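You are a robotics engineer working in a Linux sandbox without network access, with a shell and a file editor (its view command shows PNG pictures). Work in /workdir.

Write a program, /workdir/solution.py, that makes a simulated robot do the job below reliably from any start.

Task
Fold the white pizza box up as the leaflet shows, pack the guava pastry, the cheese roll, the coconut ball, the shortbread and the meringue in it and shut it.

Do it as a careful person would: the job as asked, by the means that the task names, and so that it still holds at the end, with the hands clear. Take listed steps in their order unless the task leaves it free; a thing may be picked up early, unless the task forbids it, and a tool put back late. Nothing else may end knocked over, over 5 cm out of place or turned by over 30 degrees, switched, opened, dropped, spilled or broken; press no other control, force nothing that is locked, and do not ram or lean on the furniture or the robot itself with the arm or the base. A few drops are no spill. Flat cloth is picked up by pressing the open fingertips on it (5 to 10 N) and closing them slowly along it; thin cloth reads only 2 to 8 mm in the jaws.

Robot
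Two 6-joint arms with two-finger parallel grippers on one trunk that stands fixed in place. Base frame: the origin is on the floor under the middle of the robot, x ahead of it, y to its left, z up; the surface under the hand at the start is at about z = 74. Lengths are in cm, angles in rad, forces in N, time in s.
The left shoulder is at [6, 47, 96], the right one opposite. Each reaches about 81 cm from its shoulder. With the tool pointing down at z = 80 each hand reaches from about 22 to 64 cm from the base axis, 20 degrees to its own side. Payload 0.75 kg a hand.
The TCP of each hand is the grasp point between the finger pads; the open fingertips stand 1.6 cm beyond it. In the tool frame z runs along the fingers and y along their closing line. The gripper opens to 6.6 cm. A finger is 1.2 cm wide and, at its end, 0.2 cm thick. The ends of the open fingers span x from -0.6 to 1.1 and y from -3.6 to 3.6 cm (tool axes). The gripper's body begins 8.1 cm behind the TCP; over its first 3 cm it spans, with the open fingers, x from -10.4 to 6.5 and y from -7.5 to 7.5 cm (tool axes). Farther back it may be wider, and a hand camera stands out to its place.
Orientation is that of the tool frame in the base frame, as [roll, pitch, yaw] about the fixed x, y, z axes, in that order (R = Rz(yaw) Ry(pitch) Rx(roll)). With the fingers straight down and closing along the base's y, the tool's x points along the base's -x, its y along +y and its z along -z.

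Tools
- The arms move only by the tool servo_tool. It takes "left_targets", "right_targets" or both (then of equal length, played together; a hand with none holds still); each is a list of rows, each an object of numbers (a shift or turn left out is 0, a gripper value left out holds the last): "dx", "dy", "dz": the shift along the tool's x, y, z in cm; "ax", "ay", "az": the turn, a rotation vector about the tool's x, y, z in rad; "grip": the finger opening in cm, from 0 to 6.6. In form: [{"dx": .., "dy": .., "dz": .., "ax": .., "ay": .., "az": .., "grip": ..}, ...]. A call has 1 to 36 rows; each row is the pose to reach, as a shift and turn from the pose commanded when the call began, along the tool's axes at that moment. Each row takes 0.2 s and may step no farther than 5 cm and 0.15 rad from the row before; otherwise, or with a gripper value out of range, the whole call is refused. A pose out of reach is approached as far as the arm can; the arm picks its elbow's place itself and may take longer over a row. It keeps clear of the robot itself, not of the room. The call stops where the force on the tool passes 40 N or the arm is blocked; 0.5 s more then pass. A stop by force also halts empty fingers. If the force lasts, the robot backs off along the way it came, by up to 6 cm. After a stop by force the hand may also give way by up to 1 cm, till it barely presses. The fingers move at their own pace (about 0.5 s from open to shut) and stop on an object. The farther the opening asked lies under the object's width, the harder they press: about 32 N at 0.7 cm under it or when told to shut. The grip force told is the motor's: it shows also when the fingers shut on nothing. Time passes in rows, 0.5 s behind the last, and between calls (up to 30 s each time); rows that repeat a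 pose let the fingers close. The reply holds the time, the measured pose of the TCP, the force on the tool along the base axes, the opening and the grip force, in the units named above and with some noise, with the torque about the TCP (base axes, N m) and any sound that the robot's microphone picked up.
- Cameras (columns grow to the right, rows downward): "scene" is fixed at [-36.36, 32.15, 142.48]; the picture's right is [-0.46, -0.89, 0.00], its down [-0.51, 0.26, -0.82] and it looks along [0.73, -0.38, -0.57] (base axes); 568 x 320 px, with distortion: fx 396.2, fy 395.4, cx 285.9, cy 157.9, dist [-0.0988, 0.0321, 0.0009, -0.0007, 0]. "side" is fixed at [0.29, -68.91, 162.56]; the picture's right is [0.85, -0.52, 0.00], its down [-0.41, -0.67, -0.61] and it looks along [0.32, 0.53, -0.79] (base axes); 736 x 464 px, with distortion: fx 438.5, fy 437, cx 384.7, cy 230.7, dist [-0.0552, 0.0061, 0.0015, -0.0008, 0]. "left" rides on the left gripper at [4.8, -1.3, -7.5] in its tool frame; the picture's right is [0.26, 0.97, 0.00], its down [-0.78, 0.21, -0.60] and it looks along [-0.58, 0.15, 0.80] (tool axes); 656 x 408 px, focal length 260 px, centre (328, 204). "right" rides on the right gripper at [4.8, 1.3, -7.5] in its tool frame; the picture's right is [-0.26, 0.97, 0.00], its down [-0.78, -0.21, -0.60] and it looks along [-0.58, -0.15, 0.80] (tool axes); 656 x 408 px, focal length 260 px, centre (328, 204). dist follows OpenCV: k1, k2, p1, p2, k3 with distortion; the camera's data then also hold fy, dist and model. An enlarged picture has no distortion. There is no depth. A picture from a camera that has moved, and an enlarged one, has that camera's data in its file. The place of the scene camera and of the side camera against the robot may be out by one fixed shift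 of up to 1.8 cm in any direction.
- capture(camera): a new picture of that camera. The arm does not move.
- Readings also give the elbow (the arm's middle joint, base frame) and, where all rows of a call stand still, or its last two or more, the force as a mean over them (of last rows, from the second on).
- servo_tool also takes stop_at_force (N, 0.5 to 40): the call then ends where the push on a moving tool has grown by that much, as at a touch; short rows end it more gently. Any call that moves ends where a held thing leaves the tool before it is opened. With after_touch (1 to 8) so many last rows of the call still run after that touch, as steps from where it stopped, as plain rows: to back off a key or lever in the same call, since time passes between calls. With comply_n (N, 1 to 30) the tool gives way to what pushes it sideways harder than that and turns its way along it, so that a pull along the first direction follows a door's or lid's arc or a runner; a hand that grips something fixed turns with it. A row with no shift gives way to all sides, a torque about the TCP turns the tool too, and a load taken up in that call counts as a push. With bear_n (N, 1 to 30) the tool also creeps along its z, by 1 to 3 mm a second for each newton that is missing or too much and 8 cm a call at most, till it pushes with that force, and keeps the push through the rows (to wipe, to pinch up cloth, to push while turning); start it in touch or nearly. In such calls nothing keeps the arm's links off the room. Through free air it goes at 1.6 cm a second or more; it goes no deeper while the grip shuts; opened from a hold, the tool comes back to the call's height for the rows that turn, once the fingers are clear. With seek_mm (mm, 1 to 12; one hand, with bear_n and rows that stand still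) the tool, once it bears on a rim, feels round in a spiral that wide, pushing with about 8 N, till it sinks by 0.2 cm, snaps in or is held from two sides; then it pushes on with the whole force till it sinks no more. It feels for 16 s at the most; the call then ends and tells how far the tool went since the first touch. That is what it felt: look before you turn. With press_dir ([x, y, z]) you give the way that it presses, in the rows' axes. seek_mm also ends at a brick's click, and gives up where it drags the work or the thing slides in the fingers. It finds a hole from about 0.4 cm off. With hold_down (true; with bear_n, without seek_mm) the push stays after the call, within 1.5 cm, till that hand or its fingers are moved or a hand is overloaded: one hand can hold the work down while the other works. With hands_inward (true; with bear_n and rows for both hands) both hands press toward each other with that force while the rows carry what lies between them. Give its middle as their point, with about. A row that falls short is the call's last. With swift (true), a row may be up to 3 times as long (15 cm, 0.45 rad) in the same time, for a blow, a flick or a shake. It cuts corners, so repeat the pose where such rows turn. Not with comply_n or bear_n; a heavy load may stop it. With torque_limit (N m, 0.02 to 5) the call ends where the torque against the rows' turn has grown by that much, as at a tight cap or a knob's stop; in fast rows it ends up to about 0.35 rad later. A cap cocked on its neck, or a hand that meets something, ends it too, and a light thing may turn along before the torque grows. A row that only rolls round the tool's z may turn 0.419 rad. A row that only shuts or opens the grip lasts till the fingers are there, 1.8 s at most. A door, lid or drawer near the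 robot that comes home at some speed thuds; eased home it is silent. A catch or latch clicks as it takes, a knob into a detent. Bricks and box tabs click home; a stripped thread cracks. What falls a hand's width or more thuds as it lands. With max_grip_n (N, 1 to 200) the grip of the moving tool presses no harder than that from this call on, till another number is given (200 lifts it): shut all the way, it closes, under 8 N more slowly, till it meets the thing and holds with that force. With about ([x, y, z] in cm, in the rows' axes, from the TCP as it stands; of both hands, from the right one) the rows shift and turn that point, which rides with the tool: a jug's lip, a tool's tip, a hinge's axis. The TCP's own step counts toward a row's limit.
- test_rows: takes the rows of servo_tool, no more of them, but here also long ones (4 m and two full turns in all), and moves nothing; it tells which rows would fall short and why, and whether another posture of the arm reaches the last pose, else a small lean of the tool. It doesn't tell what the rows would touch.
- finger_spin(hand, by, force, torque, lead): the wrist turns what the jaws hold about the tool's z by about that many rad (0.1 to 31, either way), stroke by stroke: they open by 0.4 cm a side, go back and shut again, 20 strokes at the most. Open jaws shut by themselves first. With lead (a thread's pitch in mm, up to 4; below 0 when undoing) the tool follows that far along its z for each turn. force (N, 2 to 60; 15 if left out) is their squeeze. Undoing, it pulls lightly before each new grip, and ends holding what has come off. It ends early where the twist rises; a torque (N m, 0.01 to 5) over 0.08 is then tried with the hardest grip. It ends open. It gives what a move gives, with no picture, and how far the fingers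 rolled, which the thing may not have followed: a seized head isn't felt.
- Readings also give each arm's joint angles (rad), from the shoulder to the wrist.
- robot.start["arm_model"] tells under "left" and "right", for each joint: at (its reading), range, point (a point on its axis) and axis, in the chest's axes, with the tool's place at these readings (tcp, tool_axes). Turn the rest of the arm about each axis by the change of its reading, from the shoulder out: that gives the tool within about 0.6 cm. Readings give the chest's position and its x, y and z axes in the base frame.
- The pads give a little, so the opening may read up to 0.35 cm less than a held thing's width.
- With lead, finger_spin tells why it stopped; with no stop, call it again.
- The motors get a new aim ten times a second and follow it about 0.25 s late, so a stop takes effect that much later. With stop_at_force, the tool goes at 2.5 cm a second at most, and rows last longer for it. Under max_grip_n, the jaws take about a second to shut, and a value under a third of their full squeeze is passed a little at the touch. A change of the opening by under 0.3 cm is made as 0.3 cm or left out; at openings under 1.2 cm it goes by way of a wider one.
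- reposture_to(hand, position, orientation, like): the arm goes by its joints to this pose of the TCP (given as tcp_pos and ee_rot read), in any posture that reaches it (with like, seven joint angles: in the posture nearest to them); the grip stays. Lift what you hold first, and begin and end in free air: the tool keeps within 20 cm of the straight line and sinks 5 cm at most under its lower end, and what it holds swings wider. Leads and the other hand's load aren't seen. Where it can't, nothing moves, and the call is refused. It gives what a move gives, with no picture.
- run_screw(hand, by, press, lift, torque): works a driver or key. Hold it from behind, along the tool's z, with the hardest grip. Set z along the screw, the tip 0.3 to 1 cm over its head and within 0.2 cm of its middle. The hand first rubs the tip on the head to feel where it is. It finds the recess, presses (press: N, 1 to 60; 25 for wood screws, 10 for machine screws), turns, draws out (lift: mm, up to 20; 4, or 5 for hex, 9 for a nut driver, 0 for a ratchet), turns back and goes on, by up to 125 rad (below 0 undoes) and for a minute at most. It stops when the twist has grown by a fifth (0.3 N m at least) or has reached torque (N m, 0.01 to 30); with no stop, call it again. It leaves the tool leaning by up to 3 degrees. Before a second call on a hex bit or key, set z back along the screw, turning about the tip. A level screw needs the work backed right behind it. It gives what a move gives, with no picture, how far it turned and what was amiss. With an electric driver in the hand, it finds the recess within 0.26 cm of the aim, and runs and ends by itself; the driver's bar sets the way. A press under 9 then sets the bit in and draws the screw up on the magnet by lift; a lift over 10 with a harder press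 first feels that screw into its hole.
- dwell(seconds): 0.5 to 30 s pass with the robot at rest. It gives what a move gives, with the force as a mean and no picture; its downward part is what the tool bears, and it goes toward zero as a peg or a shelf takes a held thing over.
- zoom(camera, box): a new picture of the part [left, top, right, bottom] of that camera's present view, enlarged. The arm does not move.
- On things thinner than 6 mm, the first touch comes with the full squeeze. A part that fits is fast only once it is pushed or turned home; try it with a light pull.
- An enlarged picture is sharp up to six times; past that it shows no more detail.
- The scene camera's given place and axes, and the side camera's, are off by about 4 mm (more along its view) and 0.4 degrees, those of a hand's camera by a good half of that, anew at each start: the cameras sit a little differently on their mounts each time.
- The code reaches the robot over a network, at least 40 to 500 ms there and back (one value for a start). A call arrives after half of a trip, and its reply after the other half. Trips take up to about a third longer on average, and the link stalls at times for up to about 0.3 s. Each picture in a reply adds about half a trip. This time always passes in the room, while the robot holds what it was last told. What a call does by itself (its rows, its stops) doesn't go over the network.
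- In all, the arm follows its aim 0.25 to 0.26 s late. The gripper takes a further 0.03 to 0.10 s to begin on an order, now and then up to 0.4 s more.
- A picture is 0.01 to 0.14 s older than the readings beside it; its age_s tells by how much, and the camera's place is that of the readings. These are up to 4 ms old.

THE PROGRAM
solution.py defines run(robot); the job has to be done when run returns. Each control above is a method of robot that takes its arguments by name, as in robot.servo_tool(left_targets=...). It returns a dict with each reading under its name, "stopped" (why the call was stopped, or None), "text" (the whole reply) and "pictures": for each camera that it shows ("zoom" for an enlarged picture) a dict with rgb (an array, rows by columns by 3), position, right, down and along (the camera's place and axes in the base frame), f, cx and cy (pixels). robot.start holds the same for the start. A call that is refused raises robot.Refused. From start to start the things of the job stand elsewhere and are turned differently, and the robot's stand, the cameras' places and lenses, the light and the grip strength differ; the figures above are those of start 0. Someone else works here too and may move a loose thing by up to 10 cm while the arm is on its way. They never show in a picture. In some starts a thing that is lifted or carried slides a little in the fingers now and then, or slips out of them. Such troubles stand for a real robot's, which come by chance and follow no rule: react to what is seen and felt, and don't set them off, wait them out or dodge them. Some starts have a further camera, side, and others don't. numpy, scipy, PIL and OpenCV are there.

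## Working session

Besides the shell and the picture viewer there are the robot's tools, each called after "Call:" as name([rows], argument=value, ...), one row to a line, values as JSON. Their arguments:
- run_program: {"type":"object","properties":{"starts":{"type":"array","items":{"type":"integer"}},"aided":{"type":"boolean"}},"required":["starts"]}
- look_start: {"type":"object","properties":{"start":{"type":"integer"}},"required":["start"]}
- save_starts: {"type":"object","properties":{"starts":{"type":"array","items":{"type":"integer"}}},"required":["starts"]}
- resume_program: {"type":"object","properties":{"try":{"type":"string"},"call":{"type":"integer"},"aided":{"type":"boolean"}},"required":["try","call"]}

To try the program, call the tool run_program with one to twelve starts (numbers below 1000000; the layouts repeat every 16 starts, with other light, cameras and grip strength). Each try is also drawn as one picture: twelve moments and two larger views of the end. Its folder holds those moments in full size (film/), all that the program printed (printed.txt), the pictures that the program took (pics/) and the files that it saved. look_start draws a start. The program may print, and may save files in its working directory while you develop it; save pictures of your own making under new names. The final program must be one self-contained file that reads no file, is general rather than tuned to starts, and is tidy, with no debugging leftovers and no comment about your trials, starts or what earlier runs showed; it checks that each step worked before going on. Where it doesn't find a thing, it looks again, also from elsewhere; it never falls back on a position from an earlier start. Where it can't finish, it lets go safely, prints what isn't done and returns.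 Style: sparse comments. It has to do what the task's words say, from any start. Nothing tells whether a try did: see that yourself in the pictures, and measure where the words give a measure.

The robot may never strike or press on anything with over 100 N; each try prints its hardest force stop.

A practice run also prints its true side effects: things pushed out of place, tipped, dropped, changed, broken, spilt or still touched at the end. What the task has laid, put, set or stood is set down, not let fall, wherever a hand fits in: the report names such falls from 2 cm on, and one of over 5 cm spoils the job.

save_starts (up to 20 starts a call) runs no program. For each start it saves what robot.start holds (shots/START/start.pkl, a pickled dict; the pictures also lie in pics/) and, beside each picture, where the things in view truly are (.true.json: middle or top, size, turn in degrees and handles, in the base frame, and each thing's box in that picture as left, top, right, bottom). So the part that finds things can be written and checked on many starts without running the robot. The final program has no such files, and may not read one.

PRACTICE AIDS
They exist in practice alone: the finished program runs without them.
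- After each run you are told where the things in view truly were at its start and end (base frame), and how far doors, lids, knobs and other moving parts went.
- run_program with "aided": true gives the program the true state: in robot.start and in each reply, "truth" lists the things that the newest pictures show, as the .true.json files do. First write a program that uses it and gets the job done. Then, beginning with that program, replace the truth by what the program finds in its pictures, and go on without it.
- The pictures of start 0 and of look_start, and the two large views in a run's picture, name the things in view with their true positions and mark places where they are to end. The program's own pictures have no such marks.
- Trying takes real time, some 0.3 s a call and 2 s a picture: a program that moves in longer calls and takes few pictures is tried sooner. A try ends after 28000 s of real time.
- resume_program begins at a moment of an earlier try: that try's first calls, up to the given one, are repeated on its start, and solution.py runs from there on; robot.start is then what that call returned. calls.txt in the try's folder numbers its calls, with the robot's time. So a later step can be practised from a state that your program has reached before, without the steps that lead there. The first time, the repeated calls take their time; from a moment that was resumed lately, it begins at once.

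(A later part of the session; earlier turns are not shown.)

```bash
cd /workdir; cat dev/hands.py
```

```text
from scene import *

WIDE = 6.6
PLATFORM = (17.0, 92.5)
BODY = np.array([(x, y, z) for x, y in ((-4.0, 7.5), (-4.0, -7.5), (3.0, 7.5), (3.0, -7.5), (6.0, 2.5), (6.0, -2.5))
                 for z in (-9.7, -12.7)] + [(x, y, -20.0) for x in (-3.5, 3.5) for y in (-3.5, 3.5)]
                + [(-10.7, y, z) for y in (-2.4, 2.4) for z in (-11.5, -16.0)])


class Unfinished(Exception):
    pass


def upright(yaw=0.0, lean=0.0, toward=90.0):
    """Hand pointing down, turned by yaw; its top leans toward a compass direction (degrees)."""
    way = np.array([np.cos(np.radians(toward)), np.sin(np.radians(toward)), 0])
    return rv(np.cross(UP, way) * np.radians(lean)) @ rv(UP * np.radians(yaw)) @ DOWN


def raised(T, by):
    return frame(p=by * UP) @ T


def box_at(place):
    return frame(rv(UP * place[2]), [*place[:2], TABLE])


def off_platform(T):
    P = apply(T, BODY)
    return bool(((P[:, 0] > PLATFORM[0]) | (P[:, 2] > PLATFORM[1])).all())


class Hands(Rig):
    """Moving about over the table and keeping track of the box."""

    def __init__(self, robot):
        super().__init__(robot)
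        self.shots = []
        self.mounted = set()

    def note(self, tag, side='right'):
        pass

    def reaches(self, side, T):
        return off_platform(T) and self.arms[side].posture(T) is not None

    def hop(self, side, T, opening=None, height=8.0):
        """Go to a pose by way of a height that clears the box's walls."""
        arm = self.arms[side]
        now = arm.pose(arm.aim)
        far = np.linalg.norm(gap(now, T) * [1, 1, 0, 4, 4, 4]) > 1.5
        before = [raised(now, TABLE + height - now[2, 3])] * bool(far and now[2, 3] < TABLE + height - 1.2)
        after = [raised(T, TABLE + height - T[2, 3])] * bool(far and T[2, 3] < TABLE + height - 1.2)
        before, after = ([P for P in (raised(V, -by) for V in via for by in (0, 1.5, 3, 6, 12)) if arm.posture(P) is not None][:1]
                         for via in (before, after))
        for _ in range(3):
            if self.travel(side, before + after + [T], opening):
                return
            self.move(side, [(raised(arm.pose(arm.aim), 4), None)])
            before = []
        raise Unfinished(f'the {side} hand is blocked')

    def shot(self, side):
        view = self.picture(side)
        if side not in self.mounted and self.arms[side].opening > 6 and self.fit_mount(side, view):
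            self.mounted.add(side)
        return view

    def best_fit(self, side, view, guesses, reaches=(24, 16, 10, 6, 4, 3)):
        """Fit from each of several guesses of the state and keep the one that matches best."""
        def best_of(guesses, reaches):
            return max(filter(None, (self.fit(side, view, x, reaches) for x in guesses)), key=lambda f: f['score'], default=None)

        best = best_of(guesses, reaches)
        missing = best['missing'][:2] if best and best['count'] > 30 and best['share'] > 0.4 else []
        for name in dict.fromkeys(n for m in missing for n in (m, PANELS[m][0]) if n != 'base'):
            if not best['missing']:
                break
            i, P = FOLD.start + FOLDS.index(name), self.P.copy()
            self.P[i, i] += 36
            rival = best_of([np.r_[best['x'][:i], a, best['x'][i + 1:]] for a in range(-5, 105, 12)], (12, 7, 4, 3))
            if rival and rival['count'] > best['count'] + 5 and rival['score'] > best['score'] + 12:
                best = rival
            else:
                self.P = P
        self.seen = (view, best)
        if best and best['count'] > 30 and best['share'] > 0.72 and best['surprise'] < 30:
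            self.store(best['x'], best['P'])
            return True
        return False

    def variants(self, part, values):
        out = [self.x.copy() for _ in values]
        for x, value in zip(out, values):
            x[part] = value
        return out

    def search(self, side, view, turn=45, moved=True):
        """Find the box anywhere in a picture."""
        x, P = self.x.copy(), self.P.copy()
        place, _ = locate(self, side, view, np.radians(np.arange(-turn, turn + 1, 3)))
        steps = [(0, 0, 0), (2, 0, 0.08), (-2, 0, -0.08), (0, 3, -0.08), (0, -3, 0.08), (2, -3, -0.12), (-2, 3, 0.12)]
        if moved:
            self.x[BOX] = place
            self.P[BOX, :] = self.P[:, BOX] = 0
            self.loosen(3, 0.1)
        if self.best_fit(side, view, self.variants(BOX, place + steps), (40, 24, 16, 10, 6, 4, 3)) \
                and self.seen[1]['count'] > 80:
            return True
        self.store(x, P)
        return False

    def overview(self, side='right'):
        """Look for the box from high up, from several places if need be."""
        for x, y, yaw in ((30, -28, 0), (36, -18, 0), (32, -42, 0), (38, -30, 90), (26, -15, 0)):
            self.hop('right', frame(upright(yaw), (x, y, TABLE + 29)), WIDE, 29)
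            if self.search('right', self.shot('right')):
                return
        raise Unfinished('the box is not to be seen')

    def see(self, side='right', guesses=({},), drift=1.0):
        """Update the box's place from the hand's camera; guesses are rival sets of changed folds."""
        view = self.shot(side)
        self.loosen(drift, 0.03 * drift)
        self.P[FOLD, FOLD] += np.diag([2.0 * (abs(a) > 2) for a in self.x[FOLD]])
        for name in guesses[0]:
            self.expect(name, guesses[0][name], 6)
        states = self.variants(FOLD, [list({**self.folds, **guess}.values()) for guess in guesses])
        if self.best_fit(side, view, states):
            return True
        shifts = [apply(self.box(), step)[:2] for step in ((2, 0, 0), (-2, 0, 0), (0, 2, 0), (0, -2, 0))]
        if self.best_fit(side, view, [np.r_[x[:BOX.start], shift, x[BOX.stop - 1:]] for x in states for shift in shifts]):
            return True
        if self.search(side, view, 21):
            return True
        self.overview()
        return False

    def stand_over(self, side, pose_of, opening=WIDE, height=8.0):
        """Go to a pose given in terms of the box, until a look confirms its place."""
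        for attempt in range(5):
            T = pose_of()
            self.hop(side, T, opening, height)
            close = self.see(side)
            if np.linalg.norm(gap(T, pose_of())[:3]) < 1.5 and (close or attempt):
                return None if close else self.hop(side, pose_of(), opening, height)
        raise Unfinished('the box does not stay in its place')

    def survey(self):
        """Find the box, learn the right arm's errors on it and map the free part of the table."""
        self.x[BOX] = 38, -25, 0
        self.overview()
        middle = np.array([np.clip(self.x[BOX][0], 36, 41), np.clip(self.x[BOX][1], -32, -22), TABLE])
        for offset, yaw, lean, toward in (((0, -8, 22), 0, 15, 180), ((2, -14, 17), 90, 0, 0), ((-6, 2, 11), 90, 25, -20),
                                          ((4, 14, 16), -90, 15, 150), ((-2, 6, 10), 0, 0, 0)):
            self.hop('right', frame(upright(yaw, lean, toward), middle + offset), WIDE)
            if self.see(drift=0.02):
                self.shots.append((self.seen[0], self.arms['right'].q.copy()))
            self.note('survey')
        self.map_table()

    def map_table(self):
        arm = self.arms['right']
        mount = nudge(MOUNT['right'], arm.cal[6:12])
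        free = np.zeros(GRID.shape[:2], np.uint8)
        for view, q in self.shots:
            free |= on_table(view, arm.tool(q) @ mount, [surfaces(view)[1] & ~finger_mask(view, mount, WIDE).astype(bool)])[0]
        self.shots = []
        rows = free[:, (GRID[0, :, 1] > -70) & (GRID[0, :, 1] < 0)].sum(1) > 12
        self.table_edge = GRID[rows.argmax(), 0, 0]
        free[GRID[..., 0] < self.table_edge + 2] = 1
        for poly in self.outline(self.x[BOX]):
            cv2.fillPoly(free, [np.round((poly - GRID[0, 0])[:, ::-1] / CELL).astype(np.int32)], 1)
        free = cv2.morphologyEx(free, cv2.MORPH_CLOSE, np.ones((3, 3), np.uint8))
        count, label, stats, _ = cv2.connectedComponentsWithStats(1 - free)
        blocked = (stats[:, cv2.CC_STAT_AREA] * CELL ** 2 > 120)[label] & (label > 0)
        self.room = cv2.distanceTransform((~blocked).astype(np.uint8), cv2.DIST_L2, 5) * CELL

    def outline(self, place):
        F, B = panel_frames(self.folds), box_at(place)
        return [apply(B @ F[n], np.c_[v[3], np.zeros(len(v[3]))])[:, :2] for n, v in PANELS.items()]

    def clearance(self, places):
        """Free table round the parts of the box that lie low, at each of these places."""
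        P = place_samples(panel_frames(self.folds), S_PANEL, S_POINT)
        P = P[P[:, 2] < 1.5][::3]
        c, s = np.cos(places[:, 2:]), np.sin(places[:, 2:])
        i = (places[:, :1] + c * P[:, 0] - s * P[:, 1] - GRID[0, 0, 0]) / CELL
        j = (places[:, 1:2] + s * P[:, 0] + c * P[:, 1] - GRID[0, 0, 1]) / CELL
        return self.room[np.clip(i.round().astype(int), 0, len(GRID) - 1),
                         np.clip(j.round().astype(int), 0, GRID.shape[1] - 1)].min(1)

    def let_go(self, side='right', opening=WIDE, by=6.5):
        arm = self.arms[side]
        T = arm.pose(arm.aim)
        self.move(side, [(T, opening), (raised(T, 0.5), opening), (raised(T, by), opening)])
        self.learn(side)

    def make_room(self, want, needs, margin=2.5):
        """Unless the hands reach all that they need to, bring the box to the nearest free place where they do."""
        def fits(place):
            return all(self.reaches(side, T) for side, T in needs(box_at(place)))

        for _ in range(4):
            if fits(self.x[BOX]):
                return True
            turns = np.radians([-8, -4, 0, 4, 8]) if max(self.folds['side+'], self.folds['side-']) > 55 else self.x[BOX][2:]
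            steps = np.stack(np.meshgrid(np.arange(-7, 7.1, 0.5), np.arange(-12, 12.1, 1.5), turns), -1).reshape(-1, 3)
            places = steps + [*want, 0]
            room = self.clearance(places)
            cost = np.linalg.norm(steps * [1, 0.4, 12], axis=1) + 2.5 * np.maximum(0, margin - room)
            order = [i for i in cost.argsort() if room[i] > 0.4 and places[i, 0] > self.table_edge + 7][:400]
            place = next((p for p in places[order] if fits(p) and fits(p - [0.5, 0, 0]) and fits(p + [0.5, -0.7, 0])), None)
            if place is None:
                return False
            self.shift_box(place)
        return fits(self.x[BOX])

    def shift_box(self, place):
        """Carry the box by a raised side, or drag it under the fingertips while it is flat."""
        holds = [frame(upright(90), (s * 11.5, y, 2.3)) for s, n in ((1, 'side+'), (-1, 'side-')) for y in (-3, 4)
                 if self.folds[n] > 55]
        hold = next((H for H in holds if self.reaches('right', self.box() @ H) and self.reaches('right', box_at(place) @ H)), None)
        if hold is None:
            place = np.r_[place[:2], self.x[BOX][2]]
            H = frame(upright(0), (3, 0, THICK))
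            self.stand_over('right', lambda: raised(self.box() @ H, 7))
            A, B = self.box() @ H, box_at(place) @ H
            way = (B - A)[:3, 3] / (np.linalg.norm((B - A)[:3, 3]) + 1e-6)
            down = np.r_[-12 * UP, 0, 0, 0]
            pull = down + np.r_[5 * way, 0, 0, 0]
            self.move('right', [(raised(A, 0.5), WIDE), (A, WIDE, down), (A, WIDE, pull), (B, WIDE, pull), (B, WIDE, down)], 1.5)
            self.let_go()
        else:
            self.stand_over('right', lambda: raised(self.box() @ hold, 5.5))
            A, B = self.box() @ hold, box_at(place) @ hold
            self.move('right', [(A, 3.5), (A, 2), (A, 1), (A, 0), (A, 0), (raised(A, 0.15), 0)], 2, max_grip_n=200)
            self.move('right', [(raised(B, 0.15), 0)], 1.5, 0.06)
            self.move('right', [(B, 1), (B, 2.5), (B, 4), (raised(B, 5.5), WIDE)])
            self.learn('right')
        self.x[BOX] = place
        self.note('shifted')
        self.see(drift=1.3)
```

```bash
cd /workdir; cat dev/fold.py dev/roll.py dev/tracing.py
```

```text
from hands import *

# name: (middle of the stroke on the crease, way out, panels that rise together)
FLAPS = {'side+': ((11.15, 0), (1, 0), ['side+']), 'side-': ((-11.15, 0), (-1, 0), ['side-']),
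         'wing+': ((10.65, -25), (1, 0), ['wing+']), 'wing-': ((-10.65, -25), (-1, 0), ['wing-']),
         'flap': ((0, -32.78), (0, -1), ['flap']), 'top': ((0, 14.45), (0, 1), ['top', 'inner']),
         'front': ((0, 9.65), (0, 1), ['front', 'top', 'inner'])}
LENGTH = {'side': 4.8, 'wing': 4.05, 'flap': 4.12, 'front': 4.8, 'top': 0.69, 'inner': 4.58}
BENCH = (41.0, -29.0)
FLARE = 0.094
ELASTIC, SET = 16.5, 0.6


def turn2(degrees):
    c, s = np.cos(np.radians(degrees)), np.sin(np.radians(degrees))
    return np.array([[c, -s], [s, c]])


def outer_face(chain):
    """Points along the lower face of hinged panels, given as (name, fold) from the first crease on."""
    root, angle, out = np.zeros(2), 0.0, []
    for name, fold in chain:
        angle, length = angle + max(fold, 0), LENGTH[name.strip('+-')]
        out.append(root + np.c_[np.linspace(0, length, 50), np.full(50, -THICK / 2)] @ turn2(angle).T)
        root = root + turn2(angle)[:, 0] * length
    return np.vstack(out)


def span(chain, depth=0.0, tilt=0.0):
    """Opening at which the outer finger meets a flap while the inner tip stands behind its crease."""
    a, b = ((outer_face(chain) + [depth + 0.2, -THICK / 2]) @ turn2(tilt)).T
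    return (a - FLARE * b)[b >= min(-0.3, b.max() - 0.01)].max() - 0.2


class Stance:
    """Hand poses astride a crease, with the inner fingertip on the panel behind it."""

    def __init__(self, box, point, way, yaw=None, lean=0.0):
        self.box, self.point, self.way = box, np.array([*point, THICK]), np.array([*way, 0.0])
        self.yaw = (0 if way[1] else np.pi / 2) if yaw is None else yaw
        self.lean = lean

    def __call__(self, depth, tilt, opening, lift=0.0, down=0.0, inward=0.0, share=0.0, grip=None):
        lean = np.radians(self.lean) * np.clip((tilt - 5) / 20, 0, 1)
        R = rv(np.cross(self.way, UP) * np.radians(tilt))
        half = R @ self.way * (opening / 2 + 0.2)
        foot = self.point - (depth + 0.2) * self.way + (lift + 0.4 * abs(lean)) * UP
        T = frame(R @ rv(self.way * lean) @ rv(UP * self.yaw) @ DOWN, foot + half)
        force = self.box[:3, :3] @ (-down * UP - inward * self.way)
        return (self.box @ T, opening if grip is None else grip,
                np.r_[force, np.cross(self.box[:3, :3] @ half * (share - 1), force)])

    def depth(self, arm):
        """How far behind the crease the inner fingertip stands."""
        tips = apply(inv(self.box) @ arm.pose(), [[0, s * (arm.opening / 2 + 0.2), 0] for s in (1, -1)])
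        return ((self.point - tips) @ self.way).max() - 0.2


class Folder(Hands):
    def chain(self, name, more=0.0):
        return [(n, self.folds[n] + more * (n == name)) for n in FLAPS[name][2]]

    def angle(self, name):
        return max(0.0, self.folds[name] + self.folds['inner'] * (name == 'top'))

    def stance(self, name, box=None):
        """A stance whose sideways lean keeps the wrist from straightening as the hand tilts."""
        best, arm = (-1, None), self.arms['right']
        for lean in (0, 15, -15):
            S = Stance(self.box() if box is None else box, *FLAPS[name][:2], lean=lean)
            postures = [arm.posture(S(2, tilt, 4)[0]) for tilt in (20, 27, 34, 41, 50)]
            bend = min(0 if q is None else min(q[4], 0.42) for q in postures)
            if bend > best[0] + 0.02:
                best = bend, S
            if bend > 0.4:
                break
        return best[1]

    def step_off(self, S, path, depth):
        """Open and straighten the hand while it still holds the card down, then lift it."""
        if self.move('right', path + [S(depth, 0, WIDE, lift=0.5), S(depth, 0, WIDE, lift=7 + 3 * (self.folds['top'] > 70))], 2.5, 0.11):
            self.learn('right')
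        else:
            self.let_go()

    def pry(self, name, most=48):
        """Pinch a low flap's edge against the card behind its crease, and tilt the hand to raise it.

        Gives the least and the most that it may have been bent to."""
        S, arm, rest = self.stance(name), self.arms['right'], self.angle(name)
        reach = span(self.chain(name))
        d, flat = WIDE - 0.45 - reach, rest < 7 and name != 'front'
        tilt, share = (-2.2, 0.5) if flat else (-1, 0)
        stages = (((12, (0, 2, 4, 6, 8.5, 11, 14)), (7, (17, 20, 23, 26, 30))) if flat else ((6.5, (2, 5, 8, 12, 16, 20, 24)),)) + ((5, (33, 36, 40, 44, 48)),)
        ok = self.move('right', [S(d, tilt, WIDE, lift=k) for k in (10 if name == 'front' else 6, 1.2, 0.15)]
                       + [S(d, tilt, WIDE, down=20, inward=3 * (not flat), share=share)], 1.5)
        self.note('press')
        w = reach + d
        if flat:
            ok = ok and self.move('right', [S(d, tilt, w - 0.5, down=20, inward=3, share=share)] * 3, max_grip_n=200)
            d, w = S.depth(arm), arm.opening
        ok = ok and self.move('right', [S(d, tilt, w, down=22, inward=4, share=share, grip=w - 1.5)] * 3, max_grip_n=stages[0][0])
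        self.note('close')
        held = tried = 0
        for force, tilts in stages:
            tilts = [t for t in tilts if t <= most]
            if not ok or not tilts or arm.opening < arm.grip + 0.3:
                break
            held, w, d = tried, arm.opening, S.depth(arm)
            ok = self.move('right', [S(d, t, w - (t - tilt) * (t + tilt + 2 * rest) / 3000, down=22, inward=4, grip=max(0, w - 2.6))
                                     for t in tilts], 1.0, 0.09, max_grip_n=force)
            tilt = tried = tilts[-1]
            self.note('tilt')
        else:
            held = tried if ok and arm.opening > arm.grip + 0.3 else held
        self.step_off(S, [S(d, tilt * 0.6, min(WIDE, arm.opening + 1), down=14), S(d, 0, WIDE, down=14)], d)
        return rest + held, rest + 1.7 * tried

    def sweep(self, name, top):
        """Close the outer finger on a raised flap, whose edge slides up it as the flap bends over."""
        S, rest = self.stance(name), self.angle(name)
        d = min(4.2 if top > 140 else 3.6, WIDE - 0.5 - span(self.chain(name)))

        def at(angle, slack=0.0, **push):
            tilt = np.clip(angle - (68 if name == 'top' else 80), 0, 48)
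            return S(d, tilt, np.clip(span(self.chain(name, angle - rest), d, tilt) + slack, 0, WIDE), **push)

        angles = np.linspace(rest, top, int((top - rest) / 7) + 2)
        self.move('right', [S(d, 0, WIDE, lift=k) for k in (6, 1.2, 0.1)] + [S(d, 0, WIDE, down=19, inward=3)]
                  + [at(a, down=21, inward=4) for a in angles] + [at(top, down=23, inward=4)] * 8 * (top > 140), 2, 0.11, max_grip_n=13)
        self.note(f'sweep {d:.1f} {top:.0f}')
        self.step_off(S, [at(a, 0.2, down=15) for a in np.linspace(min(top, 145), 85, 5)[1:]] + [S(d, 0, WIDE, down=12)], d)
        return top - 30, top + 10

    def flatten(self, name):
        """Lay a raised flap right over onto the card behind its crease."""
        S = self.stance(name)
        d = min(4.7, WIDE - 0.4 - span(self.chain(name)))
        arc = [(20, 6.3), (35, 5.5), (45, 4.0), (45, 3.0), (45, 1.9)]
        ok = self.move('right', [S(d, 0, WIDE, lift=7), S(d, 0, WIDE, lift=1.2), S(d, 0, WIDE, lift=0.1), S(d, 0, WIDE, down=19, inward=3)]
                       + [S(d, *p, down=20, inward=3) for p in arc], 2, 0.11, max_grip_n=15)
        self.note(f'flatten {d:.1f}')
        self.step_off(S, [S(d, *p, down=15) for p in arc[-2::-1]] + [S(d, 0, WIDE, down=12)], d)
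        return 125, 165

    def lookout(self, name):
        """Where the hand stands to look at a flap."""
        depth, lift = (6.5, 10) if name == 'front' else (4.5, 8) if name == 'top' else (2.5, 8)
        return Stance(self.box(), *FLAPS[name][:2])(depth, 0, WIDE, lift=lift)[0]

    def judge(self, name, low, high):
        """See where a flap has come to rest."""
        angles = np.linspace(low, high + 2, int((high - low) / 9) + 2)
        guesses = [{name: a} for a in angles]
        if name == 'front':
            guesses = [{'front': a, 'top': t, **{e: max(self.folds[e], 56 + a / 3) for e in ('fear+', 'fear-')}}
                       for a in angles for t in (self.folds['top'], self.folds['top'] - 9)]
        if name.startswith('side') and high > 76:
            for ear in ('fear', 'bear'):
                self.expect(ear + name[-1], -5, 4)
        self.hop('right', self.lookout(name), WIDE, 10 if name == 'front' else 7)
        self.see('right', guesses, 1.3)

    def crease(self, name, enough, top=133):
        """Bend a flap again and again until it stays up at the angle wanted."""
        def needs(box):
            S, d = self.stance(name, box), WIDE - span(self.chain(name))
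            first = S(min(3.6, d - 0.5), -2, WIDE)
            return [('right', first[0]), ('right', raised(first[0], 7)), ('right', S(2, 34, 4)[0]), ('right', S(2, 50, 2)[0])]

        deep = 0
        for _ in range(10):
            if self.angle(name) >= enough - 5 * deep:
                return
            if not self.make_room(BENCH, needs):
                raise Unfinished(f'there is no room to fold the {name}')
            if np.linalg.norm(gap(self.lookout(name), self.arms['right'].pose()) * [1, 1, 0.5, 9, 9, 9]) > 3.5:
                self.stand_over('right', lambda: self.lookout(name), height=10 if self.folds['top'] > 30 else 8)
                continue
            before = self.angle(name)
            if name == 'front':
                peaks = self.pry(name, 48 if before < 15 else 42)
            elif before < 30:
                peaks = self.pry(name)
            elif before < 58:
                peaks = self.sweep(name, 133)
            else:
                peaks, deep = self.flatten(name) if name != 'side' + name[-1] else self.sweep(name, top), deep + 1
            self.note('up')
            self.judge(name, *np.maximum(before, SET * (np.array(peaks) - ELASTIC)))
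        raise Unfinished(f'the {name} does not stay up')

    def tuck_ear(self, name):
        """With one fingertip planted inside the corner, swing the other round it, taking the ear along."""
        sx, sy = (1 if name[-1] == '+' else -1), (1 if name[0] == 'f' else -1)

        def at(box, swing, opening, **more):
            way = (sx * np.sin(np.radians(swing)), sy * np.cos(np.radians(swing)))
            return Stance(box, (sx * 9.8, sy * 5.7), way, -np.radians(swing) * sx * sy)(0, 5, opening, **more)

        arc = ((40, 6.6), (20, 6.0), (0, 5.2), (-20, 4.2), (-32, 3.2), (-38, 2.3))
        for _ in range(4):
            if self.folds[name] > 55:
                return
            if not self.make_room(BENCH, lambda box: [('right', at(box, *p)[0]) for p in arc[::5]]):
                raise Unfinished(f'there is no room to fold the {name}')
            self.stand_over('right', lambda: at(self.box(), *arc[0], lift=7)[0])
            B, before = self.box(), self.folds[name]
            ok = self.move('right', [at(B, *arc[0], lift=1), at(B, *arc[0], lift=0.1)] + [at(B, *p, down=18) for p in arc[:1] + arc], 2, 0.11, max_grip_n=200)
            self.note('ear')
            if ok and self.move('right', [at(B, *arc[-2], down=16), at(B, -10, 5.5, down=14), at(B, -10, 5.5, lift=0.7), at(B, -10, WIDE, lift=7)], 2.5, 0.125):
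                self.learn('right')
            else:
                self.let_go()
            side = 'side' + name[-1]
            self.expect(side, min(self.folds[side], 69), 5)
            self.see('right', [{name: a} for a in (64, 52, 40, before)])
        raise Unfinished(f'the {name} does not stay in')
from fold import *

GRASP, PRESS = 4.0, -5.5
ROLLING = (35.0, -21.0)
PARK = {'right': frame(upright(0), (30, -48, 102)), 'left': frame(upright(-60), (33, 18, 98))}


class Roller(Folder):
    def park(self, side):
        self.hop(side, PARK[side], WIDE, 20)

    def learn_left(self):
        """Look at the box from several sides with the left hand, to learn that arm's errors."""
        self.park('right')
        self.park('left')
        good = 0
        for p, yaw, lean, toward in (((-2, 18, 21), -90, 5, 110), ((-4, 13, 16), -20, 15, 120), ((-4, 8, 14), 60, 32, 120),
                                     ((-5, 13, 12), -90, 25, 115), ((-5, 12, 12), -150, 25, 115), ((-5, 9, 12), -90, 35, 120)):
            T = self.box() @ frame(upright(yaw, lean, toward), p)
            if self.reaches('left', T):
                self.hop('left', T, WIDE, 14)
                view = self.shot('left')
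                good += self.best_fit('left', view, [self.x]) if good else self.search('left', view, 12, False)
                self.note('learn', 'left')
        self.park('left')
        if good < 2:
            raise Unfinished('the left hand does not see the box')

    def poke(self, box, fold, clear=0.0, force=0.0):
        """The left hand's shut tips on the inner wall, with the front wall upright and the rest folded this far."""
        top = min(fold, 95)
        F = panel_frames({'front': 88, 'top': top, 'inner': fold - top})['inner']
        normal = -F[:3, 2]
        R = upright(-90, np.interp(fold, [60, 135], [42, 28]), np.interp(fold, [60, 135], [115, 128]))
        off = THICK / 2 + abs(normal @ R[:, :2]) @ [0.5, 0.2] + clear
        T = frame(R, apply(F, [PRESS, 18.9, 0]) + off * normal)
        return box @ T, 0.0, np.r_[box[:3, :3] @ (-force * normal), 0, 0, 0]

    def roll_in(self, up=85.0):
        B, rest = self.box(), self.folds['front']
        S, left = Stance(B, (GRASP, 9.65), (0, 1)), self.arms['left']
        d = min(2.6, WIDE - 0.45 - span(self.chain('front')))

        def hold(depth, tilt, front=up, **more):
            return S(depth, tilt, min(WIDE, span([('front', front), ('top', 70)], depth, tilt) - 0.1), **more)

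        self.hop('right', S(d, 0, WIDE, lift=10)[0], WIDE, 10)
        self.move('right', [S(d, 0, WIDE, lift=1.2), S(d, 0, WIDE, lift=0.1), S(d, 0, WIDE, down=19, inward=3)]
                  + [hold(d, np.interp(a, [rest, rest + 15, up], [0, 8, 9]), a, down=20, inward=4)
                     for a in np.linspace(rest, up, 9)], 2, max_grip_n=15)
        self.note('raised')
        self.move('right', [hold(d, t, down=20, inward=4) for t in (10, 20, 30, 40, 47)], 2, 0.09)
        self.note('tilted')
        self.hop('left', self.poke(B, 45, 6)[0], 0, 16)
        self.note('near', 'left')
        self.move('left', [self.poke(B, 45, 1)] + [self.poke(B, f, force=2) for f in (55, 65, 75, 85)], 0.8)
        self.note('poke 85', 'left')
        for attempt in range(4):
            for low in ((98, 102, 106, 110, 112) if attempt == 0 else (108, 111, 114, 114)):
                self.move('left', [self.poke(B, low, force=4)] * 2 + [self.poke(B, 88 + 0.65 * (low - 98))] * 2, 0.8)
                self.note(f'dither {low}', 'left')
            self.move('left', [self.poke(B, f, force=4) for f in (105, 112, 120, 120)], 0.6)
            self.note('poke 120', 'left')
            if self.error('left')[2] < 0.6:
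                break
        self.move('right', [hold(d, 47, lift=0.4)] + [hold(*p, lift=0.5) for p in ((3.4, 40), (4.2, 30), (4.9, 15), (5.3, 0))], 1.5, 0.09)
        self.note('regrasp')
        self.move('left', [self.poke(B, f, force=6) for f in (130, 138)], 0.6)
        self.note('poke 140', 'left')
        self.move('right', [hold(k, 0, 89, lift=0.6) for k in (4.5, 3.8, 3.1)], 0.4, max_grip_n=200)
        self.note('closing')
        T = left.pose(left.aim)
        self.move('left', [(T @ frame(p=[0, 0, -by]), 0) for by in (1, 9)])
        self.note('left off', 'left')
        for k, t in ((2.4, 0), (1.8, 2), (1.4, 3), (1.1, 4), (0.9, 5)):
            self.move('right', [hold(k, t, 90, lift=0.6)], 0.4)
            self.note(f'close {k}')
        self.move('right', [hold(0.9, 5, 90, lift=0.6, grip=0)] * 4, 0.4)
        self.note('squeezed')
        self.move('right', [S(1.2, 0, 1.8, lift=0.8), S(2, 0, 3.5, lift=1), S(3.5, 0, 6.6, lift=1), S(3.5, 0, 6.6, lift=10)], 2)
        self.note('free')
        self.park('left')

    def ready_to_roll(self):
        def needs(box):
            S = Stance(box, (GRASP, 9.65), (0, 1))
            return ([('right', S(*p, lift=h)[0]) for *p, h in ((2.6, 0, WIDE, 10), (2.6, 0, WIDE, 0), (2.6, 47, 5, 0), (0.9, 5, 1, 0))]
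                    + [('left', self.poke(box, *p)[0]) for p in ((45, 6), (85, -1), (112, -1), (140, -1), (140, 3))])

        if not self.make_room(ROLLING, needs):
            raise Unfinished('there is no room to roll the front wall in')
        self.learn_left()
        self.stand_over('right', lambda: self.lookout('front'), height=11)
from dbg import *
import dbg
def traced(cls):
    class T(cls):
        def note(s,tag,side='right'): dbg._state(s,tag,side); s.keep()
        def keep(s):
            if isinstance(s.robot,Counted):
                d={k:v for k,v in s.__dict__.items() if k not in('robot','seen','reply','shots')}
                pickle.dump((s.robot.n,d),open(f'ck_{s.robot.n}.pkl','wb'))
        def best_fit(s,side,view,guesses,*a):
            x0=s.x.copy(); P0=s.P.copy(); ok=super().best_fit(side,view,guesses,*a); f=s.seen[1]; tr=s.reply.get('truth',[]); b=tbox(tr); tf=tfolds(tr)
            if f:
                fo=dict(zip(FOLDS,f['x'][FOLD])); e=f['x'][BOX]-b[0] if b else np.zeros(3)
                log(f'   {"ok" if ok else "NO"} {side[0]} #{s.robot.n} n{f["count"]} s{f["share"]:.2f} u{f["surprise"]:.0f} at({f["x"][BOX][0]:.1f} {f["x"][BOX][1]:.1f} {np.degrees(f["x"][BOX][2]):.1f}) off({e[0]:.1f} {e[1]:.1f} {np.degrees(e[2]):.1f})',' '.join(f'{k}={v:.0f}'+(f'!{tf[k]:.0f}' if k in tf and abs(tf[k]-v)>3 else '') for k,v in fo.items() if abs(v-x0[FOLD][FOLDS.index(k)])>1.5 or P0[FOLD,FOLD][FOLDS.index(k)].max()>9 or abs(tf.get(k,v)-v)>3))
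            else: log('   NO fit')
            pickle.dump(dict(side=side,rgb=cv2.imencode('.jpg',view.rgb,[cv2.IMWRITE_JPEG_QUALITY,97])[1],K=view.K,x=x0,P=P0,q=s.arms[side].q,w=s.arms[side].opening,truth=tr,guesses=guesses),open(f'look_{s.robot.n}.pkl','wb'))
            return ok
    return T
def guard(f):
    import traceback; t=time.time(); log('begin',time.strftime('%T'))
    try: f()
    except Exception: log(traceback.format_exc()[-900:])
    log('end',time.strftime('%T'),round(time.time()-t),'cpu',round(time.process_time()))
```

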